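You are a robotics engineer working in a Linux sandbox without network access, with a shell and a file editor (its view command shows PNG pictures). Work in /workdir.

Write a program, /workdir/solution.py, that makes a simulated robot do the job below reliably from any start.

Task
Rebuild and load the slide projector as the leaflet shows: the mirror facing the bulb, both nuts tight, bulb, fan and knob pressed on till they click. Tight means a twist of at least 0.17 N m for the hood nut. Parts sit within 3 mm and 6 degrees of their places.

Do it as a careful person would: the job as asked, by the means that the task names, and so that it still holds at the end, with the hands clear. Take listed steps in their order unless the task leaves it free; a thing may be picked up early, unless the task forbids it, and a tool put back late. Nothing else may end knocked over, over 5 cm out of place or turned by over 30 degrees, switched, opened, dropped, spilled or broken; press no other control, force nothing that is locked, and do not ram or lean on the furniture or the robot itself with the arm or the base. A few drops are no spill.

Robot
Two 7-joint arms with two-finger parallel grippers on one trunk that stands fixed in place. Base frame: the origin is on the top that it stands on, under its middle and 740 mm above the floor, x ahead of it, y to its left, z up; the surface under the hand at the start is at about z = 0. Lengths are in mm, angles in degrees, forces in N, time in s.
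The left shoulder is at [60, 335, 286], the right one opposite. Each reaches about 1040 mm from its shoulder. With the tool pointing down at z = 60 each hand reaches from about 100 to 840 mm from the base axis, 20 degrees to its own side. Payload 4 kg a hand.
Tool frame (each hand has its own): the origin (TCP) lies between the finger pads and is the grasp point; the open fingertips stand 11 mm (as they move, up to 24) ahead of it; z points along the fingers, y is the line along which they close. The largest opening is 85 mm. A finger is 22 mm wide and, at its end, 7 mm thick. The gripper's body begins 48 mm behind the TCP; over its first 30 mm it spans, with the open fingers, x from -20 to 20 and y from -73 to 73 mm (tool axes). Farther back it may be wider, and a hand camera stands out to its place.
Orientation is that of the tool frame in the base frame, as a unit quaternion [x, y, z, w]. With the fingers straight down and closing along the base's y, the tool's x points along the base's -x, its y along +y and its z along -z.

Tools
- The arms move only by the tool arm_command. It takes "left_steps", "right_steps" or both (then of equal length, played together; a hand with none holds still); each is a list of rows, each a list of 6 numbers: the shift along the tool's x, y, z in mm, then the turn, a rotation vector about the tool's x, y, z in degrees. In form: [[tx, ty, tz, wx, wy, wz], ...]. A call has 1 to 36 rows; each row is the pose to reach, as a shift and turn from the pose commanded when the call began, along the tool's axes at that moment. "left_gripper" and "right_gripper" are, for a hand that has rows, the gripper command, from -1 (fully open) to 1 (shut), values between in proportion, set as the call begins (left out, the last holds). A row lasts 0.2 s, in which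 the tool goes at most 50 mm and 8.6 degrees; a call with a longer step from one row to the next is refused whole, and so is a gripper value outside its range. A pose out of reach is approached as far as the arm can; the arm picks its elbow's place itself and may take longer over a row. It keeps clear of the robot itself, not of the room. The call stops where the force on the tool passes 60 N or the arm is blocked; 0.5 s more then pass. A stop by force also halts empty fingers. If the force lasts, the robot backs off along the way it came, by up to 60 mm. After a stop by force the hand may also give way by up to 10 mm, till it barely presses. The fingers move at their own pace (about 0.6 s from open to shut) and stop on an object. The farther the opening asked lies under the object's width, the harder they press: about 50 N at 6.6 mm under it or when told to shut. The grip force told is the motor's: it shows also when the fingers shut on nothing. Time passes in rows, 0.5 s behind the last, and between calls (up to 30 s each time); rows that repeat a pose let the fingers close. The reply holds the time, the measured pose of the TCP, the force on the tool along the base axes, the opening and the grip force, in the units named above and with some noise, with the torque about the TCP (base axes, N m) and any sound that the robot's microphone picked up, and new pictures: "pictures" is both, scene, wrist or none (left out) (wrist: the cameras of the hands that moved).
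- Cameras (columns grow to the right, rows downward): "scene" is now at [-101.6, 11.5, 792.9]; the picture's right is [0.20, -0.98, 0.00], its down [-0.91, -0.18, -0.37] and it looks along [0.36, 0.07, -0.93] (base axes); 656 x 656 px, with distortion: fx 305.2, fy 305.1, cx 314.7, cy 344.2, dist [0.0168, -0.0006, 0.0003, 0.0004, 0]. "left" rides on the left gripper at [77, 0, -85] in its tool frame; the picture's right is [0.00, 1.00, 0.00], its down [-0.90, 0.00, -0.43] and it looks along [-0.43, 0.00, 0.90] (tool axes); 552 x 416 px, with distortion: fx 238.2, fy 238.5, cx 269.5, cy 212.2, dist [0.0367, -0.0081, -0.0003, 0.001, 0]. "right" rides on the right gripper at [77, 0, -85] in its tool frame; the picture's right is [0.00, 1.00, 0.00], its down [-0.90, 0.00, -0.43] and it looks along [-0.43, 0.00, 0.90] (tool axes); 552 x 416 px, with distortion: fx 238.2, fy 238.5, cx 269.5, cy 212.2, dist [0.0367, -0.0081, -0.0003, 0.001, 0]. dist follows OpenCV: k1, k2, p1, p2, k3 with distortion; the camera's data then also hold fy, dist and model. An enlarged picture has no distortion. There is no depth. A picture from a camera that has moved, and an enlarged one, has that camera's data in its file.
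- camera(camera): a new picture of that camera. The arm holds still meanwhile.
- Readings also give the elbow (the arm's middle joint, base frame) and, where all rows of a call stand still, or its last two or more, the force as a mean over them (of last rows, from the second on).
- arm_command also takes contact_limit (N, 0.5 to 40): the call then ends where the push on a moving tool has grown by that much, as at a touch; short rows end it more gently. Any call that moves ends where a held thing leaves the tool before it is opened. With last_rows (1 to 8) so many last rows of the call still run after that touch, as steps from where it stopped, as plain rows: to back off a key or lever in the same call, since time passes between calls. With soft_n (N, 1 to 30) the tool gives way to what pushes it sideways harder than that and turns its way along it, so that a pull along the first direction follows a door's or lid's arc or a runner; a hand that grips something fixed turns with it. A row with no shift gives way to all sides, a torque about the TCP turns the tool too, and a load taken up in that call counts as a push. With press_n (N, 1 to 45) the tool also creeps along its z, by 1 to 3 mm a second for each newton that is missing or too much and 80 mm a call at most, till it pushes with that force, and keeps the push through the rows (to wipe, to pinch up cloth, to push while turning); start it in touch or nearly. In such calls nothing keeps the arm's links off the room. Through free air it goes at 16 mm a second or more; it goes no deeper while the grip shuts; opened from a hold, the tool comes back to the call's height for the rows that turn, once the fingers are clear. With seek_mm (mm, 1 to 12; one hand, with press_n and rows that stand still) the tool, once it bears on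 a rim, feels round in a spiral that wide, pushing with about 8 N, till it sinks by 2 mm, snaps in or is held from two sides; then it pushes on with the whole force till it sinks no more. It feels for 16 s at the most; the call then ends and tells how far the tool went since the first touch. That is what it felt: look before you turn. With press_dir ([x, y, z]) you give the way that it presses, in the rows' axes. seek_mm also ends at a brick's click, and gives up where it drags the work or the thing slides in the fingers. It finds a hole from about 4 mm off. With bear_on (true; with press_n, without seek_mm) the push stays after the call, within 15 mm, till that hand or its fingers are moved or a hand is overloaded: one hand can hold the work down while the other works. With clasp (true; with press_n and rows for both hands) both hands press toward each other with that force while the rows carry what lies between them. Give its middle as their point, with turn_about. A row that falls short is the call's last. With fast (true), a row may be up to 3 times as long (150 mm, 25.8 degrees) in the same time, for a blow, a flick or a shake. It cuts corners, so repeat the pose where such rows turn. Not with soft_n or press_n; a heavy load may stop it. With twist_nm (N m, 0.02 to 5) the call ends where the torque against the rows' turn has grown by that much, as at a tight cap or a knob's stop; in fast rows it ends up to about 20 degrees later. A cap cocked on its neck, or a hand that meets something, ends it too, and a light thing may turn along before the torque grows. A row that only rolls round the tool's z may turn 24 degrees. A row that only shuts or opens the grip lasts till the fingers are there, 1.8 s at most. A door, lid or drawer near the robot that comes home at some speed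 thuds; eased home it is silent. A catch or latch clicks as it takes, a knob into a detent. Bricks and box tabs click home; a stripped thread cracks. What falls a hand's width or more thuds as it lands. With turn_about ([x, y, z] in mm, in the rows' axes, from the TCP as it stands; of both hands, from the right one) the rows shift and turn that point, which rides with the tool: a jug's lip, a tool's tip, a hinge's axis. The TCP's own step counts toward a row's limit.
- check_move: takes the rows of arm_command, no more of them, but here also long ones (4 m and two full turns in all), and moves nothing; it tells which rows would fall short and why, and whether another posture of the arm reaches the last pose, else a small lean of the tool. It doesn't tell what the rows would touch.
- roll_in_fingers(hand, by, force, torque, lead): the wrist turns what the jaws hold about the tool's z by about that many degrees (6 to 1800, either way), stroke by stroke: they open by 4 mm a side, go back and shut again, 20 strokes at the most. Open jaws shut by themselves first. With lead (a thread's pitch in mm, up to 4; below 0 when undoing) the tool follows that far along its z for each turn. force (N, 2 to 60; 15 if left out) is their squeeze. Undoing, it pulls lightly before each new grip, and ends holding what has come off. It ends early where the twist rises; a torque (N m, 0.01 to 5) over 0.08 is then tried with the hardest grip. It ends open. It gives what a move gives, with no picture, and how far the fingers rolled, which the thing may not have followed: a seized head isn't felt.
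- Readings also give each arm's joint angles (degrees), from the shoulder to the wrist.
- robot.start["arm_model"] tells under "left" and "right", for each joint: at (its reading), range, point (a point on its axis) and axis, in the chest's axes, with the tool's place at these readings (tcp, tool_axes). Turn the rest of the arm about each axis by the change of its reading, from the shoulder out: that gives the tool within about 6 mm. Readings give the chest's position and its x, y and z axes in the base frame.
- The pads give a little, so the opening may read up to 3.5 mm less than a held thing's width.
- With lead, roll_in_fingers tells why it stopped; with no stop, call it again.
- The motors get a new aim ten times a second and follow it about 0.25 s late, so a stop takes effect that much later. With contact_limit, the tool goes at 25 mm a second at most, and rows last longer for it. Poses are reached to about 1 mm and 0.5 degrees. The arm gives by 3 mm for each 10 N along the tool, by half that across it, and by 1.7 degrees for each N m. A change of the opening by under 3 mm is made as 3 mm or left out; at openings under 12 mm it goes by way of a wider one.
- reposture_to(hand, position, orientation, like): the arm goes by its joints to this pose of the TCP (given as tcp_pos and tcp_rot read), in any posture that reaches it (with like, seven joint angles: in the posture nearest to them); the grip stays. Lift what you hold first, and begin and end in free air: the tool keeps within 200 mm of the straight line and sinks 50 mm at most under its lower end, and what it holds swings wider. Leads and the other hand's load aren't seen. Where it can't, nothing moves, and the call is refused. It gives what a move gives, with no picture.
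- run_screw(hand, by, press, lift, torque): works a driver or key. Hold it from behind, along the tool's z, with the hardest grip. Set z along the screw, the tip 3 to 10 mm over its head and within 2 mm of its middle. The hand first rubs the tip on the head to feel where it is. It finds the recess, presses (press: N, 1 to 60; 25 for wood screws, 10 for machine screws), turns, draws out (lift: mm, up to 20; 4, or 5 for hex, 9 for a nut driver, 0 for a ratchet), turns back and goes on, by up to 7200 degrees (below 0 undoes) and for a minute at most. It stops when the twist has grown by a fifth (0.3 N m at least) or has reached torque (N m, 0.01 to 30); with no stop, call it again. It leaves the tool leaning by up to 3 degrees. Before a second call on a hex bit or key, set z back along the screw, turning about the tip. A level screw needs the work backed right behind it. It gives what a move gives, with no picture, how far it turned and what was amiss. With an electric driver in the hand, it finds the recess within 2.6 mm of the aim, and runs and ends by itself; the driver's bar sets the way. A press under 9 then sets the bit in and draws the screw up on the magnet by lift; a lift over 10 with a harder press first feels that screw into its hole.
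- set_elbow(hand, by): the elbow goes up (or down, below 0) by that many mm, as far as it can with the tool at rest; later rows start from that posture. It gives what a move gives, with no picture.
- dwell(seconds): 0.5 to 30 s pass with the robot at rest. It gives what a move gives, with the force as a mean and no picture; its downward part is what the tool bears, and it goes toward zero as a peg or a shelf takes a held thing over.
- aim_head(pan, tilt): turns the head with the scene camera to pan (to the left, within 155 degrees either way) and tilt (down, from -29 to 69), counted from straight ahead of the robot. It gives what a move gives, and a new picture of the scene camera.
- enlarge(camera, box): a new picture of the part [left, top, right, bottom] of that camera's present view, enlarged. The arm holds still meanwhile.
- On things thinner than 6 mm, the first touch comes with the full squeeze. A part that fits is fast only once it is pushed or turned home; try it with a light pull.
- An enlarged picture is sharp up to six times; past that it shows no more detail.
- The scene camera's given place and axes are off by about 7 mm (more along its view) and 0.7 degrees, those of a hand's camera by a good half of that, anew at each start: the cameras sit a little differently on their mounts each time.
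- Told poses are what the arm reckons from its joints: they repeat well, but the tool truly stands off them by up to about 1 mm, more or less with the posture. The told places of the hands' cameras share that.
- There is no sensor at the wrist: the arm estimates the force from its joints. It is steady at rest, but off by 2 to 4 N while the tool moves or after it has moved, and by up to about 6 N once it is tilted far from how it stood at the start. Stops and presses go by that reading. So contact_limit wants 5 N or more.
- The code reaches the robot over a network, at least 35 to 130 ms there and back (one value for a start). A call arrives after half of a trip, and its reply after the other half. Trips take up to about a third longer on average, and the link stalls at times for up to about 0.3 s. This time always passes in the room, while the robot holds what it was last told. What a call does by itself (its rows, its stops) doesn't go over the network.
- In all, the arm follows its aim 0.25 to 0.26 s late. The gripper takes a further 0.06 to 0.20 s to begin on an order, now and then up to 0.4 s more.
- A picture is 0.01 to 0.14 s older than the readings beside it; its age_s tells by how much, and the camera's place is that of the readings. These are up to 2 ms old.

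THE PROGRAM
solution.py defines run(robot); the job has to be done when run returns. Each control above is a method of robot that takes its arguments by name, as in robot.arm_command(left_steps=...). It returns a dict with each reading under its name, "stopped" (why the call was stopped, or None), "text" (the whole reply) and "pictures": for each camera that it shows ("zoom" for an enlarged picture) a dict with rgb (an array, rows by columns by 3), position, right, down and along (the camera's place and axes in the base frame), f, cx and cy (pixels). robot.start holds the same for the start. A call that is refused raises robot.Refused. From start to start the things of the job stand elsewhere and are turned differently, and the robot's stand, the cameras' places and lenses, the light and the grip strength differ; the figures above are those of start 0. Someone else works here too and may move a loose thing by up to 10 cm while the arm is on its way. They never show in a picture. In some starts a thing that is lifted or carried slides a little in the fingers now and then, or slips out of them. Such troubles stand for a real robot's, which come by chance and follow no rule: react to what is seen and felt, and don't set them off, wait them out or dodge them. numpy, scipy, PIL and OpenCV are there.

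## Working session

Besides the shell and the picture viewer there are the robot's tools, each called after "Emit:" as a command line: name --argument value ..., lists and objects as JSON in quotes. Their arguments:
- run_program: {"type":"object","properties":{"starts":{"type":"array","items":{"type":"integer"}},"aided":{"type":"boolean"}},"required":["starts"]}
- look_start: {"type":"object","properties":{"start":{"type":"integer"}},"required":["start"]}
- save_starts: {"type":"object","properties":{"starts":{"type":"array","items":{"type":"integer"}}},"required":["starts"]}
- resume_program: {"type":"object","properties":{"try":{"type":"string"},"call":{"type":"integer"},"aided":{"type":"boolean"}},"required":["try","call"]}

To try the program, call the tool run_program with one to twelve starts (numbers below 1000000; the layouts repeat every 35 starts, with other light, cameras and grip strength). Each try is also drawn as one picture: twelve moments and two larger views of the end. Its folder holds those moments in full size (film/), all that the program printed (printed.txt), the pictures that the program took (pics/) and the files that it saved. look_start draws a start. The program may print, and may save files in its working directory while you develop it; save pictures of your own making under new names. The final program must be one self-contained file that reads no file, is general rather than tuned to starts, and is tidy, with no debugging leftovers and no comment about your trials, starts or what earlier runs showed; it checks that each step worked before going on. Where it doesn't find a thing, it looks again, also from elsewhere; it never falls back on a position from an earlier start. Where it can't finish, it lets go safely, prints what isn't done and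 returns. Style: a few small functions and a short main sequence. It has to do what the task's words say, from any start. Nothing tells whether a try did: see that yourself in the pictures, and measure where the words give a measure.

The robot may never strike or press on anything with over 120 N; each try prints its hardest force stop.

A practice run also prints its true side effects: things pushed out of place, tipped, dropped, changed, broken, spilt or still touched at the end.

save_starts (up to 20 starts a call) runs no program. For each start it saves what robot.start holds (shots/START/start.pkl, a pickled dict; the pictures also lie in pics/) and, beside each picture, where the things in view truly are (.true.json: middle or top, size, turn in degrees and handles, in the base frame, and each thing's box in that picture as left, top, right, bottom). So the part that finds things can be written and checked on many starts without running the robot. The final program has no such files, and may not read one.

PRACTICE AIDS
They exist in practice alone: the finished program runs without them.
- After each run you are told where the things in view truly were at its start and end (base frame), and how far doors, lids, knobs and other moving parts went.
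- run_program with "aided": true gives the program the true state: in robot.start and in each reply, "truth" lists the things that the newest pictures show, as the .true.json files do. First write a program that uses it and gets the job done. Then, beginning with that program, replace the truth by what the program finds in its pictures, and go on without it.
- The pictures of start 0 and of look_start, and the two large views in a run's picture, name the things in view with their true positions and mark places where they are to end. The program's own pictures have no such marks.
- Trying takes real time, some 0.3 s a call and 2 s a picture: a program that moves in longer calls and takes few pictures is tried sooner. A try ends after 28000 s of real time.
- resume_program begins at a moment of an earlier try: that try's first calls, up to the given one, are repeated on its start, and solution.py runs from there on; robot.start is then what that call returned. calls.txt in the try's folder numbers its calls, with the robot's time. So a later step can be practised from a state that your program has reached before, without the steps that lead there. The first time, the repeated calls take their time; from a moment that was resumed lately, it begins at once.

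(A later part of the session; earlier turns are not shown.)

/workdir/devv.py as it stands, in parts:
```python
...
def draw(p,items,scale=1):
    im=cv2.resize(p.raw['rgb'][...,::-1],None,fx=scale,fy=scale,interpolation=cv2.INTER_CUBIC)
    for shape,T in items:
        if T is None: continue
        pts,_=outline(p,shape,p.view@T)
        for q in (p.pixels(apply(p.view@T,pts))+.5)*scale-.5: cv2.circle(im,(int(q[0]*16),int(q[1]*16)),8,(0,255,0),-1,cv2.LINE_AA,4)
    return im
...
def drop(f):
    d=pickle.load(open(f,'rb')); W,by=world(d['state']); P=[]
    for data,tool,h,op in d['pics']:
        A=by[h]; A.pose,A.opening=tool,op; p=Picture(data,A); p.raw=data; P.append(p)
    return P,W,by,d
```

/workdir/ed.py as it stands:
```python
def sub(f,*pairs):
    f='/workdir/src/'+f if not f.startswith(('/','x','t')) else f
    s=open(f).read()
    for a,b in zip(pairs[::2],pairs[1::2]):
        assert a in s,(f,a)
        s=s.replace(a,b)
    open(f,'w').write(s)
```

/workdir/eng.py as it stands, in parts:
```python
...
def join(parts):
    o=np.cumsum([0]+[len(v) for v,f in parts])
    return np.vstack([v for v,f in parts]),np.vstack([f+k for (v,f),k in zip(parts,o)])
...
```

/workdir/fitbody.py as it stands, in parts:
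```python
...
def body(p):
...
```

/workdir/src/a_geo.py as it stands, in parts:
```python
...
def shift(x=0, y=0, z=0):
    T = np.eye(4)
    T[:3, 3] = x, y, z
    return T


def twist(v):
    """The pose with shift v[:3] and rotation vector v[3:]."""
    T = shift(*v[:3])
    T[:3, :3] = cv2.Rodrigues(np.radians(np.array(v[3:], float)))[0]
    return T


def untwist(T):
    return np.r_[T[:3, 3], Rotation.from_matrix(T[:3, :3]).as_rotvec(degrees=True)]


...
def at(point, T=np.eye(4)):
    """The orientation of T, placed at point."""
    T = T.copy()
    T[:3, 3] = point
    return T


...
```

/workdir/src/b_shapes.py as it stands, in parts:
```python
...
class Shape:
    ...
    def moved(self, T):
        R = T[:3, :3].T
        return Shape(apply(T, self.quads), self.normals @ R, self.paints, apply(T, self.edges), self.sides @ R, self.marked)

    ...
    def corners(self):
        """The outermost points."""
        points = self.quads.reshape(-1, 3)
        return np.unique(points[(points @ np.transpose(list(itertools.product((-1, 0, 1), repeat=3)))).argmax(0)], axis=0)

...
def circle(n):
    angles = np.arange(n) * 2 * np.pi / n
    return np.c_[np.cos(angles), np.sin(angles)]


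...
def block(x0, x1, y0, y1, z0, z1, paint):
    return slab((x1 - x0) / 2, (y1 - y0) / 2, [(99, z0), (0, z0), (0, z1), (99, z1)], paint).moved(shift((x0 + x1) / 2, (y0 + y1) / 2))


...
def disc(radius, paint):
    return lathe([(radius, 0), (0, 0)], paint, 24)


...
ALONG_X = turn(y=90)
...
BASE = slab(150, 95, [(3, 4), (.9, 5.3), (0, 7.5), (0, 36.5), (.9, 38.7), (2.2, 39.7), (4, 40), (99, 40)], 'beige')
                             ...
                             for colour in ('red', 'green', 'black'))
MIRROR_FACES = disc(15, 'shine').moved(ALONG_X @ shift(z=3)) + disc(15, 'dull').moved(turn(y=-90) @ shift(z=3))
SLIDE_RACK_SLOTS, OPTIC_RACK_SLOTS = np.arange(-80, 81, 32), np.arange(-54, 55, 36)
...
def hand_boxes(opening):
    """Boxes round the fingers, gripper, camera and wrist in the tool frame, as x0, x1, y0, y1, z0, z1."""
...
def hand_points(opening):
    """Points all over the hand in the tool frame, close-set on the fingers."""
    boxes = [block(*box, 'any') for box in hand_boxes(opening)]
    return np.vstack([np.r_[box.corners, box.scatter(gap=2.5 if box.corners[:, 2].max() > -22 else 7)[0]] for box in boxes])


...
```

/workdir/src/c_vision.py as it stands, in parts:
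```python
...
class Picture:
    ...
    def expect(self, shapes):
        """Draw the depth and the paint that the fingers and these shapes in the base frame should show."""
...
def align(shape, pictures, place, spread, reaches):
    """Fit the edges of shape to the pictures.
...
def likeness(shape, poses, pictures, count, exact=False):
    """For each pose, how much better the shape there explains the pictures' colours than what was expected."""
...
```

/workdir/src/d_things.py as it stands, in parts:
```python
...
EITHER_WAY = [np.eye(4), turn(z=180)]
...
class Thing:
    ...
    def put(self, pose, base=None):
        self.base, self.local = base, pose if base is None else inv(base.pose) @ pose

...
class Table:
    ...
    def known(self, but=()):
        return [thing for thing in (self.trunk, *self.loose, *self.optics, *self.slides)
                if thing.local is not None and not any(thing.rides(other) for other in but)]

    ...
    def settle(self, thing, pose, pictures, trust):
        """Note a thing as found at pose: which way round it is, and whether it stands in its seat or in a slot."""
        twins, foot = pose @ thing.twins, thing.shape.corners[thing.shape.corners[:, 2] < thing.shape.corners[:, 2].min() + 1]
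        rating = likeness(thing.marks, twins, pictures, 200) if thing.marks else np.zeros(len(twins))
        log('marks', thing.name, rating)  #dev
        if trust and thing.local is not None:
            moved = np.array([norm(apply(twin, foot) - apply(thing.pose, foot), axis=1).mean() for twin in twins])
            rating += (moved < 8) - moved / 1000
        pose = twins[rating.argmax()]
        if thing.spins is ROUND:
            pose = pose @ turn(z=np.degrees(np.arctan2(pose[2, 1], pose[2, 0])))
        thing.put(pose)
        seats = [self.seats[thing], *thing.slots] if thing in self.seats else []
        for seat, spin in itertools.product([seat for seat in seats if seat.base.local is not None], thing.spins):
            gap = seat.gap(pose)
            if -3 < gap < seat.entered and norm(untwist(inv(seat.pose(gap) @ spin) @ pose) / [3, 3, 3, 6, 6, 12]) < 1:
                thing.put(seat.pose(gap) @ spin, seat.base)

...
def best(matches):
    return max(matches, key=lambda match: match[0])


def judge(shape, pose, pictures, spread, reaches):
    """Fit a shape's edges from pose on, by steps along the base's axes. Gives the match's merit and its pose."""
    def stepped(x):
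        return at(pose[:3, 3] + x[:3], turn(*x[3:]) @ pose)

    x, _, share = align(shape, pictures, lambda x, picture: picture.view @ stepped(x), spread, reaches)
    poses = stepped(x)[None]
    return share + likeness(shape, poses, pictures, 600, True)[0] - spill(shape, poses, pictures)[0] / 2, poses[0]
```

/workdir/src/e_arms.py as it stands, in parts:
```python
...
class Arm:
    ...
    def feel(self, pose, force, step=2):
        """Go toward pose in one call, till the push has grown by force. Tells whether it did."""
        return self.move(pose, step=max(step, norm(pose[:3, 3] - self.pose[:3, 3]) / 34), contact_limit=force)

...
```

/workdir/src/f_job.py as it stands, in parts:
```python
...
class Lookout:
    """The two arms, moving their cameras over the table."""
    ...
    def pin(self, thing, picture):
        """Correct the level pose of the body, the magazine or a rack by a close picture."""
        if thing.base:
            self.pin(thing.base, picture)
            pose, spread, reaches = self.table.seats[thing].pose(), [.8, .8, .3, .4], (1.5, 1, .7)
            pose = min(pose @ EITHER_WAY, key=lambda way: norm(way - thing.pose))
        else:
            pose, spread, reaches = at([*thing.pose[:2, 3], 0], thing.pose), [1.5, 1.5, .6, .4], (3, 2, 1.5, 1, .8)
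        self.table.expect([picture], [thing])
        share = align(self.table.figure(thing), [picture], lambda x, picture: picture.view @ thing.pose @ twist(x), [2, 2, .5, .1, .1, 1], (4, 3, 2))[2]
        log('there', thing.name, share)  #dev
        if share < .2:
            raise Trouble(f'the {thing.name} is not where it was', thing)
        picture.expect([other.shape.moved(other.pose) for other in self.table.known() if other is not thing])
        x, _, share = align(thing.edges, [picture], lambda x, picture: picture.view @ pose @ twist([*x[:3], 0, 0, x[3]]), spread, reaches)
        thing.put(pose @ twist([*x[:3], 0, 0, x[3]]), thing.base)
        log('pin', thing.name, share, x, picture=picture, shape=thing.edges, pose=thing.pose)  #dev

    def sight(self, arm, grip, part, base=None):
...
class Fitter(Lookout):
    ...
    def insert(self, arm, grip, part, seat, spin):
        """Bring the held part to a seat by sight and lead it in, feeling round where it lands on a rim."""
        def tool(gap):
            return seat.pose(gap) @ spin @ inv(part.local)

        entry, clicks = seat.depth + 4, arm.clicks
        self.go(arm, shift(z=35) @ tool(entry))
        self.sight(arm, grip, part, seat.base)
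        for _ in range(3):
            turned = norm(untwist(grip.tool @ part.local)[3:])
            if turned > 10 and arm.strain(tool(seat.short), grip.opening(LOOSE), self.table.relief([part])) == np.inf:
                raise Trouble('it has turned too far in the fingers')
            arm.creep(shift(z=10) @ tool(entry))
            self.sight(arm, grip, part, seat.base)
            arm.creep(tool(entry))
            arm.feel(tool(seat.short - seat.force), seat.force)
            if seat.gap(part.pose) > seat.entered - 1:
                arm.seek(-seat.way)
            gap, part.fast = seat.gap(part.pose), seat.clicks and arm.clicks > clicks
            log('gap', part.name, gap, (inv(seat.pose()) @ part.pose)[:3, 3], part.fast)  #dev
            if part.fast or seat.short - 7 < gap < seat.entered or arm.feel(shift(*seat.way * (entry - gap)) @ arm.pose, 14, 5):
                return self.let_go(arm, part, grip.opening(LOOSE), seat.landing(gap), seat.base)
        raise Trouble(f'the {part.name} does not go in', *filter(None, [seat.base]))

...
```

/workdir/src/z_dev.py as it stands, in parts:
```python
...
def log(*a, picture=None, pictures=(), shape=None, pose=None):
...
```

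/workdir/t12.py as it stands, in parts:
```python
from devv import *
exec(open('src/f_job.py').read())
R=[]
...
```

```bash
cd /workdir; grep -n 'trouble\|^plan' runs/022_start37/log.txt | cut -c1-170 | head -40; W=260 ./lg 022_start37 'plan heat filter' v | head -40
```

```text
79:plan fan 0.07 0.01 right 0 0 
114:plan bulb 14.28 0.71 right 11 ('', array([ 473.,  220.,    9., -127.,    0.,  127.])) 
144:plan bulb 8.14 3.20 right 8 0 
181:plan mirror 45.43 11.13 left 105 ('', array([450., 220.,   3.,  -0., -90.,  -0.])) 
194:trouble mirror it does not show in the fingers [] 
210:plan mirror 48.41 14.11 left 105 ('', array([450., 220.,   3.,  -0., -90.,  -0.])) 
227:trouble mirror it does not show in the fingers [] 
243:plan mirror 51.38 17.08 left 105 ('', array([450., 220.,   3.,  -0., -90.,  -0.])) 
260:trouble mirror it does not show in the fingers [] 
276:plan mirror 40.35 37.35 right 37 0 
285:trouble mirror the right arm did not get there: it fell short [] 
301:plan mirror 43.43 40.43 right 37 0 
338:plan rear condenser 1.69 1.49 right 0 0 
346:trouble rear condenser the rear condenser is not in the fingers ['optics rack'] 
372:plan rear condenser 7.73 2.03 left 6 0 
401:plan heat filter 7.46 5.33 right 16 0 
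411:trouble heat filter the heat filter is not in the fingers ['optics rack'] 
474:trouble heat filter the heat filter is not to be seen ['heat filter'] 
486:plan heat filter 20.25 12.76 right 45 0 
523:plan front condenser 11.11 4.08 left 13 0 
532:trouble front condenser the front condenser is not in the fingers ['optics rack'] 
556:plan front condenser 19.20 12.14 left 20 0 
592:plan hood 0.44 0.19 left 1 0 
619:plan rear nut 1.04 0.54 right 2 0 
650:plan front nut 2.25 1.77 right 2 0 
680:plan knob 3.20 1.33 right 4 0 
711:plan lens 2.36 0.58 right 13 0 
739:plan magazine 9.77 5.56 left 0 0 
767:plan white slide 3.17 2.47 right 9 0 
801:plan blue slide 2.34 0.62 left 0 0 
834:plan yellow slide 3.58 1.51 right 2 0 
867:plan green slide 2.31 0.61 left 0 0 
899:plan red slide 3.34 1.07 left 1 0 
930:plan orange slide 2.41 0.72 left 0 0 
plan heat filter 7.46 5.33 right 16 0 
 #340 t=910.6 left 14 [ 129.4 -23.5 -331.6 -17.7 19.5 22.8] -> [390.4, 327.3, 317.4] F[0.6, 0.4, -1.9] o53.6 q[ 21 -6 48 119 -33 64 -28] 
 #341 t=913.4 left 11 [ 173.8 -99.6 -221.9 31.5 13.5 21.7] -> [301.3, 599.7, 400.3] F[-0.3, -0.5, -1.2] o53.6 q[ 3 9 62 84 -8 92 10] 
 #342 t=917.6 right 14 [-196.2 -286.7 80.1 -3.1 -11.1 -25.9] {'right_gripper': 0.55} -> [382.1, -262.3, 317.6] F[1.3, 0.1, -0.2] o18.7 q[ 29 11 26 95 -9 86 -23] 
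 #343 t=922.0 right 19 [-348.5 -403.9 214.9 -6. -0.8 -32. ] {'right_gripper': 0.55} -> [176.4, 254.2, 171.1] F[1.5, -0.3, 0.5] o18.7 q[ 76 50 6 56 -16 81 -57] 
refit optics rack 0.85 [ 0.22 0.15 -0.11] [-0.03 0.02 -0.07] [43]
 #345 t=924.4 right 7 [-2.2 -0.3 76.7 -0.1 0.3 0. ] -> [158.5, 251.6, 96.7] F[1.2, 0.9, 0.1] o18.7 q[ 78 53 7 64 -17 70 -56] 
 #346 t=925.4 right 2 [-0.4 0.3 0.1 0.1 -0.2 0.2] {'contact_limit': 10} -> [158.5, 251.5, 96.9] F[1.0, 0.8, 0.1] o18.7 q[ 78 52 7 64 -17 70 -56] 
 #347 t=927.3 right 7 [ 4.8 0.2 24.8 -0. -0.3 0.2] {'contact_limit': 8} -> [157.6, 250.2, 71.4] F[1.6, 0.7, 0.7] o18.7 q[ 78 54 7 66 -18 66 -55] 
 #348 t=928.7 right 3 [0. 0. 0. 0. 0. 0.] {'right_gripper': 1.0} -> [157.5, 250.2, 71.3] F[1.5, 0.9, 0.7] o0.0 q[ 78 54 7 66 -18 66 -55] 
trouble heat filter the heat filter is not in the fingers ['optics rack'] 
 #349 t=930.1 right 3 [0. 0. 0. 0. 0. 0.] {'right_gripper': 0.70} -> [157.6, 250.2, 71.3] F[1.7, 0.7, 0.6] o13.0 q[ 78 54 7 66 -18 66 -55] 
 #350 t=932.8 right 11 [ -31.5 -0.2 -145.3 0. 0. -0. ] -> [158.3, 250.7, 220.2] F[1.2, -0.2, 0.9] o13.0 q[ 78 46 7 54 -16 86 -60] 
 #351 t=936.4 right 10 [-33.4 36.2 -87.7 4.6 11.6 -35.5] {'right_gripper': -1.0} -> [150.7, 212.9, 313.1] F[1.3, 0.1, 0.2] o85.3 q[ 77 29 1 67 -6 78 -31] 
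 #352 t=938.6 right 8 [-35.3 34.4 82.8 -7.3 -4.4 -35.7] {'right_gripper': -1.0} -> [144.4, 174.1, 225.4] F[0.7, 0.8, -0.5] o85.3 q[78 31 -5 80 3 69 -2] 
 #354 t=942.0 right 13 [23.6 31.8 1.3 12.9 -7.5 46.1] {'right_gripper': -1.0} -> [179.0, 192.9, 223.8] F[0.9, -0.1, -0.2] o85.3 q[ 70 38 1 70 -14 78 -31] 
 #355 t=944.9 right 12 [ 41.4 7.9 -5.3 7.9 -14.4 42.8] {'right_gripper': -1.0} -> [217.4, 209.0, 219.9] F[1.2, 0.4, -0.1] o85.3 q[ 62 46 7 62 -32 87 -60] 
 #357 t=947.8 right 10 [ 6.8 37.7 5.2 9.6 1.6 -36. ] {'right_gripper': -1.0} -> [214.9, 171.5, 211.7] F[0.5, 0.1, 1.4] o85.3 q[ 52 36 -3 83 -33 69 -16] 
 #358 t=950.4 right 10 [-20.5 47. 5.2 0.9 12.1 -47.1] {'right_gripper': -1.0} -> [209.7, 123.2, 193.9] F[0.7, 0.8, 0.7] o85.3 q[ 39 27 -17 106 -35 46 38] 
 #359 t=952.9 right 10 [-44.6 16.3 2.8 -10.5 3.1 -45.3] {'right_gripper': -1.0} -> [203.5, 81.3, 173.5] F[0.7, -0.1, 0.9] o85.3 q[ 30 22 -29 121 -33 26 82] 
locate optics rack 0.90 0.35 [156.5 232.6 0.2 -0. -0. 100.4] [44]
match optics rack 0.90 [156.5 232.6 0.2 -0. -0. 100.4] 
marks optics rack [0.] 
 #361 t=957.4 right 11 [ 71.9 12. 40.3 -0.1 -14.7 -0.3] {'right_gripper': -1.0} -> [186.0, 162.5, 175.0] F[1.0, 0.4, 0.1] o85.3 q[63 28 -9 99 -8 42 45] 
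 #363 t=960.4 right 11 [37.3 15.8 -4.6 10.3 -6.3 60.1] {'right_gripper': -1.0} -> [187.7, 200.7, 187.8] F[0.8, -0.8, 0.2] o85.3 q[ 68 36 3 82 -23 63 -2] 
 #364 t=963.1 right 11 [ 35. -26.8 -2.3 0.8 -14.9 62.5] {'right_gripper': -1.0} -> [190.1, 243.5, 197.1] F[0.2, -0.3, -0.7] o85.3 q[ 68 49 12 59 -37 86 -61] 
 #366 t=965.5 right 8 [-4.8 18.9 2.9 14.9 0.1 26. ] {'right_gripper': -1.0} -> [181.4, 225.9, 197.5] F[0.7, 0.5, -0.1] o85.3 q[ 73 37 18 85 -46 64 -75] 
locate heat filter 0.62 15.72 [152.1 268. 23.2 -77.1 63.9 77.1] [45]
match heat filter 0.62 [152.1 268. 23.2 -77.1 63.9 77.1] 
 #368 t=970.3 right 5 [ -6.8 -11.7 8.3 -0.2 0.1 -0.4] {'right_gripper': -1.0} -> [180.5, 241.2, 193.6] F[0.4, -0.3, 0.7] o85.3 q[ 73 38 18 82 -46 64 -76] 
 #370 t=974.9 right 19 [ 3.3 12.1 -0.8 -9.7 10.1 -70.5] {'right_gripper': -1.0} -> [175.8, 229.7, 193.0] F[1.7, -0.2, -1.2] o85.3 q[ 74 38 9 76 -24 65 -24] 
 #371 t=979.5 right 20 [-11.6 8.5 2.2 -17.6 -4.4 -77.8] {'right_gripper': -1.0} -> [169.6, 216.7, 189.4] F[-0.3, 0.7, -0.2] o85.3 q[77 39 -3 72 2 69 31] 
 #373 t=982.6 right 12 [-41.6 0.3 18.5 0.3 15. 0. ] {'right_gripper': -1.0} -> [185.5, 178.3, 170.8] F[1.4, -0.7, 1.0] o85.3 q[65 30 -7 96 -9 43 46] 
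locate heat filter 0.47 5.83 [151.6 268. 23.2 61.1 74.2 -61.1] [46]
match heat filter 0.47 [151.6 268. 23.2 61.1 74.2 -61.1] 
 #375 t=992.1 right 29 [-681.2 -174.8 -420.5 -20.9 -3.8 158. ] -> [302.0, -600.4, 401.1] F[1.2, -0.4, 0.1] o85.3 q[-4 8 54 83 -6 92 8] 
 #376 t=994.9 left 9 [-38.6 99.6 -3.2 3.2 2.4 -19.3] {'left_gripper': -1.0} -> [349.5, 503.9, 403.2] F[-1.4, 1.1, -1.2] o85.3 q[ 23 3 54 87 2 91 -36] 
 #377 t=997.2 left 9 [-78.1 90.8 -9.3 -0.6 5.5 -23. ] {'left_gripper': -1.0} -> [403.2, 396.7, 404.4] F[0.5, -0.4, -1.3] o85.3 q[ 37 4 44 86 6 90 -83] 
 #380 t=1001.5 left 17 [-416.6 -31.4 -66.8 0.1 -0.2 -0.2] {'left_gripper': -1.0} -> [371.8, -25.6, 403.8] F[-0.7, 0.1, -1.6] o85.3 q[ 66 30 29 52 -7 107 -132] 
 #383 t=1004.4 left 10 [111.3 -44.4 17.6 -1.7 -1. 44.7] {'left_gripper': -1.0} -> [326.4, 88.1, 404.3] F[-0.4, 0.4, -0.2] o85.3 q[ 64 9 20 79 3 96 -88] 
```

```bash
cd /workdir; python3 - <<'E'
from ed import sub
sub('b_shapes.py',
"disc(15, 'shine').moved(ALONG_X @ shift(z=3)) + disc(15, 'dull')","disc(17, 'shine').moved(ALONG_X @ shift(z=3)) + disc(17, 'dull')",
'''    """Points all over the hand in the tool frame, close-set on the fingers."""
    boxes = [block(*box, 'any') for box in hand_boxes(opening)]
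''','''    """Points in the tool frame all over the hand and the way that its pads close, close-set on the fingers."""
    boxes = hand_boxes(opening)
    boxes[[0, 4], [2, 3]] += -9, 9
    boxes = [block(*box, 'any') for box in boxes]
''')
sub('d_things.py',
"""        twins, foot = pose @ thing.twins, thing.shape.corners[thing.shape.corners[:, 2] < thing.shape.corners[:, 2].min() + 1]
        rating = likeness(thing.marks, twins, pictures, 200) if thing.marks else np.zeros(len(twins))
""","""        twins, foot = pose @ thing.twins, thing.shape.corners[thing.shape.corners[:, 2] < thing.shape.corners[:, 2].min() + 1]
        rating = np.zeros(len(twins))
        if thing.marks:
            rating += likeness(thing.marks, twins, pictures, 200) + [level(thing.marks, twin, pictures)[0] for twin in twins]
""",
"rating += (moved < 8) - moved / 1000","rating += (moved < 8) / 5 - moved / 1000",
'''def judge(shape''','''def level(shape, pose, pictures):
    """Fit a shape's edges from a pose that is nearly right, without tilting it. Gives the share found and the pose."""
    x, _, share = align(shape, pictures, lambda x, picture: picture.view @ pose @ twist([*x[:3], 0, 0, x[3]]), [1.5, 1.5, 1, .4], (2, 1.5, 1, .8))
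    return share, pose @ twist([*x[:3], 0, 0, x[3]])


def judge(shape''')
sub('f_job.py',
"""            pose, spread, reaches = self.table.seats[thing].pose(), [.8, .8, .3, .4], (1.5, 1, .7)
            pose = min(pose @ EITHER_WAY, key=lambda way: norm(way - thing.pose))
        else:
            pose, spread, reaches = at([*thing.pose[:2, 3], 0], thing.pose), [1.5, 1.5, .6, .4], (3, 2, 1.5, 1, .8)
""","""            start = min(self.table.seats[thing].pose() @ EITHER_WAY, key=lambda way: norm(way - thing.pose))
        else:
            start = at([*thing.pose[:2, 3], 0], thing.pose)
""",
"""        x, _, share = align(thing.edges, [picture], lambda x, picture: picture.view @ pose @ twist([*x[:3], 0, 0, x[3]]), spread, reaches)
        thing.put(pose @ twist([*x[:3], 0, 0, x[3]]), thing.base)
        log('pin', thing.name, share, x, picture=picture, shape=thing.edges, pose=thing.pose)  #dev
""","""        fits = [level(thing.edges, start @ shift(*nudge), [picture]) for nudge in [(0, 0), *1.8 * circle(6), *3.6 * circle(12)]]
        thing.put(best((share - norm((pose - start)[:3, 3]) / 60, pose) for share, pose in fits)[1], thing.base)
        log('pin', thing.name, best(fits)[0], untwist(inv(start) @ thing.pose)[[0, 1, 2, 5]], picture=picture, shape=thing.edges, pose=thing.pose)  #dev
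""",
"""            if part.fast or seat.short - 7 < gap < seat.entered or arm.feel(""","""            entered = seat.short - 7 < gap < seat.entered and norm((part.pose - seat.pose(gap))[:3, 3]) < 6
            if part.fast or entered or arm.feel(""")
E
cat > t26.py <<'E'
import sys; from devv import *
s=sys.argv[1]
fs=sorted(glob.glob(f'runs/022_start{s}/dbg/*.pkl')); ims=[]
def hook(name,share,x,picture,shape,pose):
    print('   ',name,'%.2f'%share,x,untwist(pose)[[0,1,2,5]],end='')
    if name=='magazine': ims.append(draw(picture,[(shape,pose)],1.2))
HOOKS['pin']=hook
prev=None
for a,b in zip(fs,fs[1:]):
    if 'held' not in a or 'pin_body' not in b: continue
    P,W,by,d=drop(a)
    L=Lookout.__new__(Lookout); L.table=W
    print(a.split('/')[-1][:18],end='')
    L.pin(W.magazine if 'slide' in a else W.body,P[0]); print(flush=True)
print([(t['centre'],t['yaw']) for t in d['truth'] if 'body' in t['name'] or 'magazine' in t['name']])
if ims: cv2.imwrite(f'tmp/m{s}.jpg',np.vstack([np.hstack(ims[i:i+3]) for i in (0,3)]))
E
(OMP_NUM_THREADS=1 python3 t26.py 35 > tmp/a.txt &  OMP_NUM_THREADS=1 python3 t26.py 37 > tmp/b.txt; wait); cat tmp/a.txt; tail -22 tmp/b.txt
```

```text
004_held_fan.pkl    body 0.77 [ 0.49 -1.47 -0.07  0.03] [ 275.78   71.38   -0.07 -139.03]
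006_held_fan.pkl    body 0.77 [-1.1  -0.37 -0.85 -0.18] [ 276.77   72.14   -0.85 -139.06]
009_held_bulb.pkl    body 0.73 [ 0.41 -0.32 -1.01  0.06] [ 276.25   72.16   -1.01 -139.02]
011_held_bulb.pkl    body 0.69 [-0.07 -0.53 -0.83  0.01] [ 275.98   72.59   -0.83 -139.04]
024_held_mirror.pk    body 0.68 [0.71 0.65 0.4  0.39] [ 275.87   71.65    0.4  -138.65]
026_held_mirror.pk    body 0.72 [-0.44 -0.09  0.34  0.02] [ 276.09   72.01    0.34 -138.66]
030_held_rear_cond    body 0.75 [-0.37  1.22 -1.77 -0.4 ] [ 277.18   71.35   -1.77 -139.06]
032_held_rear_cond    body 0.73 [ 1.71  1.57 -1.76 -0.45] [ 277.04   71.2    -1.76 -139.07]
037_held_rear_cond    body 0.71 [ 3.45  0.74  0.07 -0.26] [ 275.75   71.28    0.07 -138.65]
039_held_rear_cond    body 0.71 [2.66 0.07 0.2  0.02] [ 275.82   71.23    0.2  -138.62]
044_held_heat_filt    body 0.75 [ 1.29  0.9  -1.55 -0.41] [ 276.9    71.15   -1.55 -139.08]
046_held_heat_filt    body 0.74 [-0.04 -0.29 -1.67 -0.02] [ 276.79   71.37   -1.67 -139.09]
050_held_front_con    body 0.74 [ 0.17 -0.25 -1.8  -0.04] [ 276.54   71.4    -1.8  -139.11]
052_held_front_con    body 0.68 [ 0.12  0.18 -1.6   0.01] [ 276.66   71.11   -1.6  -139.07]
057_held_hood.pkl    body 0.84 [ 0.78  1.23 -0.08 -0.05] [ 276.88   69.67   -0.08 -139.12]
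059_held_hood.pkl    body 0.70 [ 0.6   0.21  0.21 -0.07] [ 276.94   69.43    0.21 -139.12]
063_held_rear_nut.    body 0.62 [-2.55  0.2  -0.17 -0.02] [ 279.14   71.21   -0.17 -139.07]
065_held_rear_nut.    body 0.60 [-0.39  0.46  0.16 -0.21] [ 279.45   71.14    0.16 -139.29]
076_held_front_nut    body 0.80 [ 2.24 -0.74 -0.14  0.01] [ 276.97   70.62   -0.14 -139.05]
078_held_front_nut    body 0.83 [-0.18 -0.58 -0.54  0.17] [ 276.77   71.2    -0.54 -138.89]
081_held_knob.pkl    body 0.64 [ 0.85  0.88 -1.45 -0.21] [ 276.4    70.29   -1.45 -139.03]
083_held_knob.pkl    body 0.83 [-0.33 -1.19 -1.21 -0.04] [ 276.29   70.91   -1.21 -138.92]
086_held_lens.pkl    body 0.46 [0.01 0.16 0.05 0.02] [ 276.37   70.78    0.05 -138.89]
088_held_lens.pkl    body 0.53 [ 0.76  0.93  0.02 -0.08] [ 276.39   69.64    0.02 -138.99]
092_held_magazine.    body 0.68 [-1.15 -2.28  0.12  0.08] [ 276.15   73.01    0.12 -138.76]
094_held_magazine.    body 0.60 [ 0.1  -2.35  0.23  0.06] [ 275.98   72.84    0.23 -138.8 ]
098_held_white_sli    body 0.72 [ 3.47 -1.6   0.07 -0.15] [ 273.91   69.88    0.07 -138.96]    magazine 0.71 [-3.85 -1.11 -1.52 -0.06] [ 266.48  139.12   38.55 -139.02]
101_held_white_sli    body 0.59 [ 0.56 -0.59 -0.13 -0.15] [ 276.64   69.82   -0.13 -139.12]    magazine 0.70 [-1.16 -1.57 -1.61 -0.07] [ 267.05  137.66   38.27 -139.19]
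107_held_blue_slid    body 0.60 [-2.02 -2.25 -0.05 -0.13] [ 276.81   72.89   -0.05 -139.2 ]    magazine 0.69 [ 0.92 -0.47  0.4   0.03] [ 266.47  138.56   40.36 -139.18]
110_held_blue_slid    body 0.56 [-2.78 -2.16 -0.16 -0.06] [ 277.22   72.83   -0.16 -139.22]    magazine 0.68 [ 1.49 -1.04 -1.26 -0.02] [ 266.1   138.56   38.58 -139.25]
116_held_yellow_sl    body 0.65 [ 2.72 -1.71 -0.03 -0.02] [ 273.4    69.23   -0.03 -139.22]    magazine 0.58 [-4.24  1.49  0.71 -0.04] [ 268.28  136.79   40.68 -139.27]
119_held_yellow_sl    body 0.56 [-2.44 -2.71 -0.07 -0.06] [ 277.     72.64   -0.07 -139.29]    magazine 0.62 [0.84 1.42 0.42 0.03] [ 268.06  136.94   40.36 -139.27]
125_held_green_sli    body 0.78 [ 0.   -2.1  -0.14  0.04] [ 275.1    71.08   -0.14 -139.18]    magazine 0.74 [-1.78  0.57 -0.44 -0.02] [ 267.46  137.71   39.43 -139.2 ]
128_held_green_sli    body 0.75 [ 0.14 -2.14  0.06  0.1 ] [ 275.18   70.83    0.06 -139.08]    magazine 0.71 [-1.68 -1.06 -1.28 -0.15] [ 266.27  138.62   38.79 -139.23]
133_held_red_slide    body 0.74 [-2.39 -1.7  -0.64  0.02] [ 277.08   72.2    -0.64 -139.1 ]    magazine 0.71 [ 0.18 -0.96 -1.24  0.04] [ 266.86  138.71   38.12 -139.06]
136_held_red_slide    body 0.67 [-0.15 -2.52 -0.85 -0.01] [ 277.12   72.24   -0.85 -139.06]    magazine 0.65 [ 0.34  2.32 -0.5  -0.13] [ 268.89  136.15   38.65 -139.19]
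141_held_orange_sl    body 0.69 [-0.09 -1.78 -0.91 -0.08] [ 277.34   71.95   -0.91 -139.05]    magazine 0.69 [ 0.34  0.77 -0.56 -0.06] [ 268.08  137.04   38.54 -139.11]
144_held_orange_sl    body 0.71 [-0.12 -0.39 -1.11 -0.1 ] [ 277.13   72.24   -1.11 -139.12]    magazine 0.64 [-3.39 -0.69 -0.25 -0.03] [ 269.82  140.87   38.64 -139.15]
[([278.0, 74.0, 58.0], -139.0), ([267.0, 138.0, 53.0], -139.0)]
075_held_rear_nut.    body 0.67 [-0.13 -0.13  0.05 -0.08] [347.94 -25.45   0.05 -94.57]
078_held_front_nut    body 0.86 [ 0.52 -0.53 -0.56 -0.05] [347.36 -25.94  -0.56 -94.62]
080_held_front_nut    body 0.83 [-0.26 -0.05 -0.28 -0.01] [347.36 -25.65  -0.28 -94.63]
083_held_knob.pkl    body 0.75 [-0.29 -0.17 -0.39  0.11] [347.26 -25.29  -0.39 -94.53]
085_held_knob.pkl    body 0.55 [-0.01  0.13 -0.35  0.01] [347.39 -25.28  -0.35 -94.52]
088_held_lens.pkl    body 0.85 [ 0.38 -0.12 -0.14 -0.06] [347.25 -25.64  -0.14 -94.58]
090_held_lens.pkl    body 0.86 [ 0.16 -0.34 -0.53  0.21] [346.91 -25.75  -0.53 -94.38]
094_held_magazine.    body 0.70 [-0.42  0.71 -0.26 -0.03] [347.99 -25.26  -0.26 -94.59]
096_held_magazine.    body 0.63 [ 0.26  0.02 -0.05  0.01] [347.97 -25.52  -0.05 -94.58]
100_held_white_sli    body 0.81 [ 0.12  1.7  -0.02  0.04] [349.63 -25.75  -0.02 -94.53]    magazine 0.63 [ 0.36 -1.92  0.25 -0.23] [294.7   14.36  40.23 -94.76]
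103_held_white_sli    body 0.80 [-0.04  0.02 -0.   -0.03] [347.94 -25.61  -0.   -94.59]    magazine 0.61 [ 0.36 -0.3   0.19 -0.25] [294.67  14.41  40.19 -94.83]
108_held_blue_slid    body 0.78 [-0.    0.01 -0.04  0.06] [348.   -25.62  -0.04 -94.53]    magazine 0.69 [-0.73 -1.42 -0.32  0.02] [293.65  15.54  39.64 -94.51]
111_held_blue_slid    body 0.72 [ 0.   -0.26  0.14  0.02] [347.74 -25.6    0.14 -94.51]    magazine 0.63 [-0.04 -1.08  0.07 -0.02] [293.67  14.82  40.21 -94.54]
116_held_yellow_sl    body 0.75 [ 2.48 -0.19  0.29 -0.02] [347.36 -28.05   0.29 -94.53]    magazine 0.71 [-2.25  1.55  0.8  -0.01] [296.1   14.37  41.09 -94.53]
119_held_yellow_sl    body 0.67 [ 3.95  0.03 -0.29  0.02] [347.25 -28.43  -0.29 -94.58]    magazine 0.67 [-2.   -0.61  0.26 -0.12] [293.86  13.97  39.97 -94.7 ]
124_held_green_sli    body 0.60 [-0.57  0.39 -0.03  0.04] [348.01 -25.21  -0.03 -94.51]    magazine 0.60 [-0.11 -0.16 -0.02  0.16] [294.86  15.2   39.95 -94.35]
127_held_green_sli    body 0.60 [-0.08 -0.1  -0.13  0.11] [347.87 -25.23  -0.13 -94.47]    magazine 0.57 [-0.23  1.51 -0.64  0.  ] [296.37  15.14  39.24 -94.46]
132_held_red_slide    body 0.71 [ 0.13 -0.23 -0.13 -0.05] [347.66 -25.34  -0.13 -94.5 ]    magazine 0.60 [ 0.05 -1.6  -0.59  0.06] [293.06  15.02  39.28 -94.44]
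135_held_red_slide    body 0.71 [-0.14  0.09  0.26 -0.02] [347.76 -25.22   0.26 -94.53]    magazine 0.65 [ 0.2  -1.44 -0.46  0.1 ] [293.33  15.    39.8  -94.42]
140_held_orange_sl    body 0.65 [-0.08  0.06 -0.06  0.07] [347.83 -25.16  -0.06 -94.47]    magazine 0.66 [ 0.06 -1.42 -0.36  0.03] [293.38  15.15  39.57 -94.44]
143_held_orange_sl    body 0.62 [ 0.05  0.04 -0.2   0.02] [347.86 -25.23  -0.2  -94.45]    magazine 0.65 [ 0.19  0.05 -0.01  0.06] [294.86  14.82  39.78 -94.39]
[([348.0, -25.0, 58.0], -95.0), ([295.0, 14.0, 53.0], -95.0)]
```

```bash
cd /workdir; cat > t29.py <<'E'
import sys; from devv import *
s=sys.argv[1]
fs=sorted(glob.glob(f'runs/022_start{s}/dbg/*.pkl')); ims=[]
for a,b in zip(fs,fs[1:]):
    if 'held' not in a or 'pin_body' not in b or int(a.split('/')[-1][:3])<int(sys.argv[2]): continue
    P,W,by,d=drop(a); p=P[0]
    for thing in [W.body]+[W.magazine]*('slide' in a):
        start=at([*thing.pose[:2,3],0 if thing is W.body else 40],thing.pose)
        p.expect([W.mat,BASE.moved(W.body.pose)]+[o.shape.moved(o.pose) for o in W.known() if o is not thing])
        fits = [level(thing.edges, start @ shift(*nudge), [p]) for nudge in [(0, 0), *1.8 * circle(6), *3.6 * circle(12)]]
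        poses=np.array([f[1] for f in fits]); sh=np.array([f[0] for f in fits])
        t=time.time(); lk=likeness(thing.edges,poses,[p],3000,True); t=time.time()-t
        keep=[]
        for i in np.argsort(-sh-lk):
            if all(norm(poses[i][:3,3]-poses[j][:3,3])>1 for j in keep): keep.append(i)
        print(a.split('/')[-1][:14],thing.name[:4],' | '.join('%.2f %.2f %s'%(sh[i],lk[i],poses[i][:3,3].round(1)) for i in keep[:4]),'%.1f'%t,flush=True)
E
(OMP_NUM_THREADS=1 python3 t29.py 35 57 > tmp/a.txt &  OMP_NUM_THREADS=1 python3 t29.py 37 100 > tmp/b.txt; wait); cat tmp/a.txt tmp/b.txt
```

```text
057_held_hood. body 0.84 0.12 [276.9  69.7  -0.1] | 0.82 0.11 [275.1  68.2  -0.2] | 0.79 0.11 [279.4  71.7  -0.1] | 0.75 0.10 [280.6  72.9  -0.1] 0.3
059_held_hood. body 0.68 0.15 [277.1  69.3   0.4] | 0.70 0.10 [274.7  67.6  -0. ] | 0.65 0.09 [279.   71.4   0.1] | 0.59 0.06 [278.8  67.3   0.3] 0.3
063_held_rear_ body 0.62 0.19 [279.1  71.2  -0.2] | 0.51 0.16 [277.4  73.1  -0.1] | 0.44 0.15 [277.4  69.5   0. ] | 0.44 0.12 [276.   68.5  -0.2] 0.3
065_held_rear_ body 0.60 0.14 [282.   73.    0.5] | 0.58 0.14 [279.5  71.1   0.2] | 0.55 0.16 [280.7  73.2  -0.4] | 0.56 0.15 [278.9  75.   -0.3] 0.3
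076_held_front body 0.80 0.05 [277.   70.6  -0.1] | 0.75 0.05 [276.3  71.5  -0.7] | 0.54 0.04 [279.3  68.1   0.1] | 0.35 0.00 [279.3  71.9   0.2] 0.3
078_held_front body 0.83 0.08 [276.8  71.2  -0.5] | 0.79 0.08 [276.   71.9  -0.8] | 0.44 0.06 [274.4  73.9  -0.8] | 0.18 0.03 [274.1  69.6  -0.7] 0.3
081_held_knob. body 0.64 0.12 [276.4  70.3  -1.5] | 0.55 0.12 [276.8  69.5  -0.8] | 0.37 0.10 [279.7  70.5   0.2] | 0.37 0.09 [279.5  71.4  -0.4] 0.3
083_held_knob. body 0.83 0.18 [276.3  70.9  -1.2] | 0.45 0.15 [278.5  70.7   0.8] | 0.33 0.17 [279.8  68.8   1.1] | 0.38 0.09 [273.6  69.   -1.8] 0.3
086_held_lens. body 0.46 0.01 [273.7  68.4   0. ] | 0.46 0.00 [275.1  69.5   0.1] | 0.45 0.00 [276.4  70.8   0. ] | 0.43 0.01 [277.8  71.9   0. ] 0.3
088_held_lens. body 0.53 0.01 [277.9  71.4   0.1] | 0.53 0.00 [276.4  69.6   0. ] | 0.44 -0.00 [275.3  69.4  -0.1] | 0.29 0.00 [274.8  67.9  -0. ] 0.3
092_held_magaz body 0.68 0.08 [276.2  73.    0.1] | 0.60 0.06 [277.8  71.1   0. ] | 0.58 0.06 [278.8  69.8   0.1] | 0.57 0.05 [279.7  68.9   0.1] 0.4
094_held_magaz body 0.60 0.06 [276.   72.8   0.2] | 0.54 0.05 [277.5  71.   -0.1] | 0.51 0.05 [278.4  70.   -0. ] | 0.49 0.05 [279.5  68.7  -0.1] 0.3
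098_held_white body 0.72 0.06 [273.9  69.9   0.1] | 0.62 0.09 [277.6  73.2  -0. ] | 0.62 0.09 [275.8  71.6   0.1] | 0.60 0.03 [275.4  68.   -0. ] 0.3
098_held_white maga 0.71 0.33 [266.6 139.2  38.9] | 0.67 0.32 [267.5 139.2  40.2] | 0.65 0.33 [268.7 137.   39.1] | 0.64 0.33 [267.8 138.2  39.4] 0.0
101_held_white body 0.59 0.09 [273.5  69.5   0. ] | 0.58 0.07 [274.7  68.1  -0. ] | 0.54 0.10 [275.7  71.3   0.3] | 0.54 0.09 [277.3  72.9  -0.1] 0.3
101_held_white maga 0.70 0.33 [267.1 137.7  38.4] | 0.65 0.34 [265.9 138.7  38. ] | 0.63 0.33 [268.  136.4  38.1] | 0.53 0.33 [269.2 135.2  38.4] 0.0
107_held_blue_ body 0.60 0.09 [276.8  72.9  -0. ] | 0.59 0.06 [273.5  70.1   0. ] | 0.52 0.07 [275.   71.1  -0. ] | 0.51 0.07 [278.5  71.    0.1] 0.4
107_held_blue_ maga 0.72 0.28 [267.9 137.   40.5] | 0.69 0.28 [266.6 138.6  40.7] | 0.68 0.27 [265.  140.1  40.1] | 0.63 0.28 [269.  135.4  40. ] 0.0
110_held_blue_ body 0.56 0.09 [277.2  72.8  -0.2] | 0.50 0.08 [275.4  71.1   0.1] | 0.50 0.07 [278.5  71.4  -0.1] | 0.49 0.03 [273.8  73.    0.1] 0.3
110_held_blue_ maga 0.64 0.24 [266.2 138.5  38.6] | 0.61 0.24 [267.4 137.2  38.7] | 0.62 0.23 [268.1 136.4  38.7] | 0.59 0.22 [265.3 139.9  39. ] 0.0
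116_held_yello body 0.65 0.06 [273.4  69.2  -0. ] | 0.60 0.09 [277.3  72.5   0. ] | 0.61 0.06 [274.4  70.1   0. ] | 0.49 0.09 [276.5  71.9   0. ] 0.4
116_held_yello maga 0.72 0.27 [268.3 136.9  40.8] | 0.67 0.28 [268.4 136.2  39.1] | 0.68 0.26 [267.  138.4  40.8] | 0.64 0.27 [267.4 137.4  40. ] 0.0
119_held_yello body 0.56 0.08 [277.   72.6  -0.1] | 0.51 0.08 [278.3  71.2  -0. ] | 0.54 0.05 [274.1  70.2  -0.1] | 0.50 0.04 [272.7  68.6   0.1] 0.3
119_held_yello maga 0.65 0.19 [267.2 137.5  38.8] | 0.64 0.18 [268.1 136.3  38.6] | 0.64 0.16 [268.2 137.   40.4] | 0.60 0.16 [265.2 139.8  38.9] 0.0
125_held_green body 0.78 0.09 [275.1  71.1  -0.1] | 0.72 0.10 [277.1  72.8  -0.1] | 0.67 0.07 [272.9  69.2  -0.1] | 0.65 0.05 [276.7  69.2   0.1] 0.4
125_held_green maga 0.73 0.28 [267.5 137.7  39.6] | 0.73 0.28 [268.4 137.1  40.8] | 0.67 0.29 [268.4 136.5  38.7] | 0.67 0.28 [267.1 138.7  41. ] 0.0
128_held_green body 0.75 0.07 [275.2  70.8   0.1] | 0.66 0.10 [277.   72.6  -0.1] | 0.71 0.05 [276.4  69.4  -0. ] | 0.59 0.08 [278.3  71.1   0. ] 0.4
128_held_green maga 0.68 0.20 [268.2 137.1  40.7] | 0.66 0.21 [266.1 138.9  39. ] | 0.65 0.19 [267.  138.5  40.7] | 0.63 0.20 [268.1 136.5  39. ] 0.0
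133_held_red_s body 0.74 0.11 [277.1  72.2  -0.6] | 0.65 0.07 [275.9  73.3   0.4] | 0.58 0.08 [278.7  70.3  -0.1] | 0.50 0.07 [279.9  68.8  -0.1] 0.4
133_held_red_s maga 0.72 0.30 [268.8 136.1  38.7] | 0.69 0.29 [267.8 136.2  40.5] | 0.67 0.30 [267.6 137.2  39.3] | 0.66 0.29 [266.7 138.3  38.9] 0.0
136_held_red_s body 0.67 0.10 [277.1  72.2  -0.9] | 0.52 0.08 [278.4  70.5  -0.1] | 0.45 0.10 [278.4  73.5  -0.1] | 0.47 0.07 [279.7  69.1  -0.1] 0.3
136_held_red_s maga 0.64 0.26 [267.9 136.2  40.5] | 0.62 0.27 [266.6 137.5  40.7] | 0.59 0.27 [266.8 138.   39.8] | 0.58 0.25 [265.6 139.1  40.1] 0.0
141_held_orang body 0.69 0.11 [277.3  72.   -0.9] | 0.59 0.09 [276.1  72.9   0.1] | 0.51 0.11 [278.9  69.9  -0.1] | 0.48 0.09 [280.1  68.5  -0.2] 0.4
141_held_orang maga 0.66 0.17 [268.1 135.9  40.2] | 0.65 0.17 [266.7 137.3  40.3] | 0.64 0.16 [265.5 139.2  39.7] | 0.59 0.19 [269.6 134.5  39.6] 0.0
144_held_orang body 0.71 0.08 [277.1  72.2  -1.1] | 0.54 0.03 [275.5  73.4   0.6] | 0.47 0.08 [278.3  70.7  -0.7] | 0.51 0.03 [274.9  74.5  -0.5] 0.4
144_held_orang maga 0.61 0.09 [270.7 138.7  40.2] | 0.56 0.12 [267.8 136.3  40.2] | 0.58 0.08 [269.3 140.4  40. ] | 0.53 0.12 [266.6 137.9  40. ] 0.0
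100_held_white body 0.81 0.02 [351.6 -26.   -0. ] | 0.79 0.02 [349.6 -25.8  -0. ] | 0.67 0.00 [349.5 -28.4  -0. ] | 0.64 0.00 [350.8 -28.4  -0. ] 0.4
100_held_white maga 0.63 0.46 [293.1  12.7  37.9] | 0.61 0.46 [294.6  14.4  40.2] | 0.61 0.46 [296.4  14.2  41.7] | 0.58 0.45 [294.5  14.3  41.3] 0.0
103_held_white body 0.80 0.03 [349.6 -25.7  -0. ] | 0.80 0.03 [347.9 -25.6  -0. ] | 0.77 0.03 [346.4 -25.5  -0. ] | 0.77 0.02 [351.5 -25.9   0. ] 0.3
103_held_white maga 0.61 0.47 [293.   12.8  38. ] | 0.60 0.46 [294.7  14.4  40.2] | 0.58 0.47 [296.5  14.2  41.6] | 0.53 0.47 [295.   12.8  38.4] 0.0
108_held_blue_ body 0.78 0.03 [348.3 -22.5  -0. ] | 0.77 0.02 [348.  -25.6  -0. ] | 0.77 0.02 [348.1 -23.8  -0. ] | 0.77 0.02 [347.8 -28.7  -0. ] 0.6
108_held_blue_ maga 0.68 0.47 [296.9  15.3  39.5] | 0.66 0.46 [296.2  14.9  41.2] | 0.65 0.46 [293.6  15.5  39.7] | 0.62 0.45 [292.1  15.5  40.3] 0.0
111_held_blue_ body 0.72 0.02 [347.5 -29.2   0.1] | 0.71 0.02 [347.9 -23.8   0.1] | 0.71 0.02 [348.  -22.    0.1] | 0.71 0.02 [347.6 -27.4   0.1] 0.3
111_held_blue_ maga 0.63 0.46 [296.4  14.7  39.6] | 0.63 0.45 [293.9  14.4  41.4] | 0.62 0.46 [293.7  14.8  40.2] | 0.59 0.46 [294.9  14.7  40.1] 0.0
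116_held_yello body 0.75 0.02 [347.4 -28.1   0.3] | 0.64 0.02 [347.6 -24.5   0.1] | 0.63 0.01 [347.8 -22.    0.2] | 0.59 0.02 [347.4 -25.7  -0. ] 0.3
116_held_yello maga 0.64 0.24 [296.1  14.3  40.9] | 0.57 0.25 [295.1  14.1  39.8] | 0.56 0.24 [296.5  13.8  39.5] | 0.55 0.24 [293.6  14.   39.4] 0.0
119_held_yello body 0.67 0.04 [347.2 -28.4  -0.3] | 0.64 -0.00 [344.5 -28.    0.3] | 0.57 0.06 [347.5 -25.8  -0.2] | 0.59 -0.00 [344.8 -25.4   0.4] 0.3
119_held_yello maga 0.66 0.08 [293.7  13.9  39.7] | 0.62 0.08 [295.1  13.8  39.8] | 0.60 0.07 [292.3  14.   39.7] | 0.56 0.10 [293.9  17.8  39.2] 0.0
124_held_green body 0.60 0.08 [348.  -25.2  -0. ] | 0.56 0.06 [348.3 -22.7   0.3] | 0.57 0.04 [348.1 -26.4   0.5] | 0.48 0.08 [350.3 -25.5  -0.1] 0.4
124_held_green maga 0.58 0.43 [296.5  15.1  39.8] | 0.57 0.41 [293.7  15.1  40.4] | 0.57 0.42 [294.9  15.2  39.9] | 0.56 0.42 [295.8  14.7  41.1] 0.0
127_held_green body 0.60 0.07 [347.9 -25.2  -0.1] | 0.58 0.03 [348.2 -21.6   0. ] | 0.55 0.05 [348.1 -22.8  -0. ] | 0.48 0.07 [349.2 -25.3   0.1] 0.3
127_held_green maga 0.56 0.41 [296.3  15.1  39.3] | 0.57 0.40 [293.7  14.8  40.8] | 0.53 0.41 [294.8  15.1  39.7] | 0.49 0.41 [297.   14.5  41. ] 0.0
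132_held_red_s body 0.71 0.12 [347.7 -25.3  -0.1] | 0.57 0.11 [350.1 -25.6  -0. ] | 0.57 0.03 [343.9 -25.1   0.1] | 0.54 0.04 [345.2 -25.2   0.1] 0.4
132_held_red_s maga 0.59 0.37 [293.1  15.   39.4] | 0.53 0.37 [294.6  14.8  39.9] | 0.51 0.37 [296.1  14.8  39.2] | 0.54 0.33 [292.9  12.3  39.7] 0.0
135_held_red_s body 0.71 0.09 [347.8 -25.2   0.3] | 0.50 0.08 [350.2 -25.5   0.2] | 0.50 -0.01 [344.3 -25.    0.2] | 0.44 0.04 [348.  -21.8   0.1] 0.4
135_held_red_s maga 0.66 0.31 [293.3  15.   39.7] | 0.60 0.32 [296.2  14.9  39.2] | 0.58 0.31 [294.7  14.9  40. ] | 0.54 0.29 [292.   15.1  39.7] 0.0
140_held_orang body 0.65 0.17 [347.8 -25.2  -0.1] | 0.47 0.16 [350.5 -25.4  -0.2] | 0.49 0.10 [344.  -24.9  -0.1] | 0.48 0.11 [345.3 -25.   -0. ] 0.3
140_held_orang maga 0.63 0.28 [296.4  14.9  39.7] | 0.63 0.26 [293.4  15.   39.8] | 0.61 0.26 [294.9  14.9  40. ] | 0.58 0.24 [291.8  15.1  39.9] 0.0
143_held_orang body 0.62 0.16 [347.9 -25.2  -0.2] | 0.47 0.09 [345.1 -25.2   0.3] | 0.38 0.14 [350.6 -25.4  -0.3] | 0.30 0.13 [348.  -23.1   0.1] 0.3
143_held_orang maga 0.65 0.24 [294.8  14.9  39.7] | 0.62 0.24 [293.6  15.   39.7] | 0.59 0.23 [295.9  14.5  40.4] | 0.59 0.17 [294.   18.7  40.1] 0.0
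```

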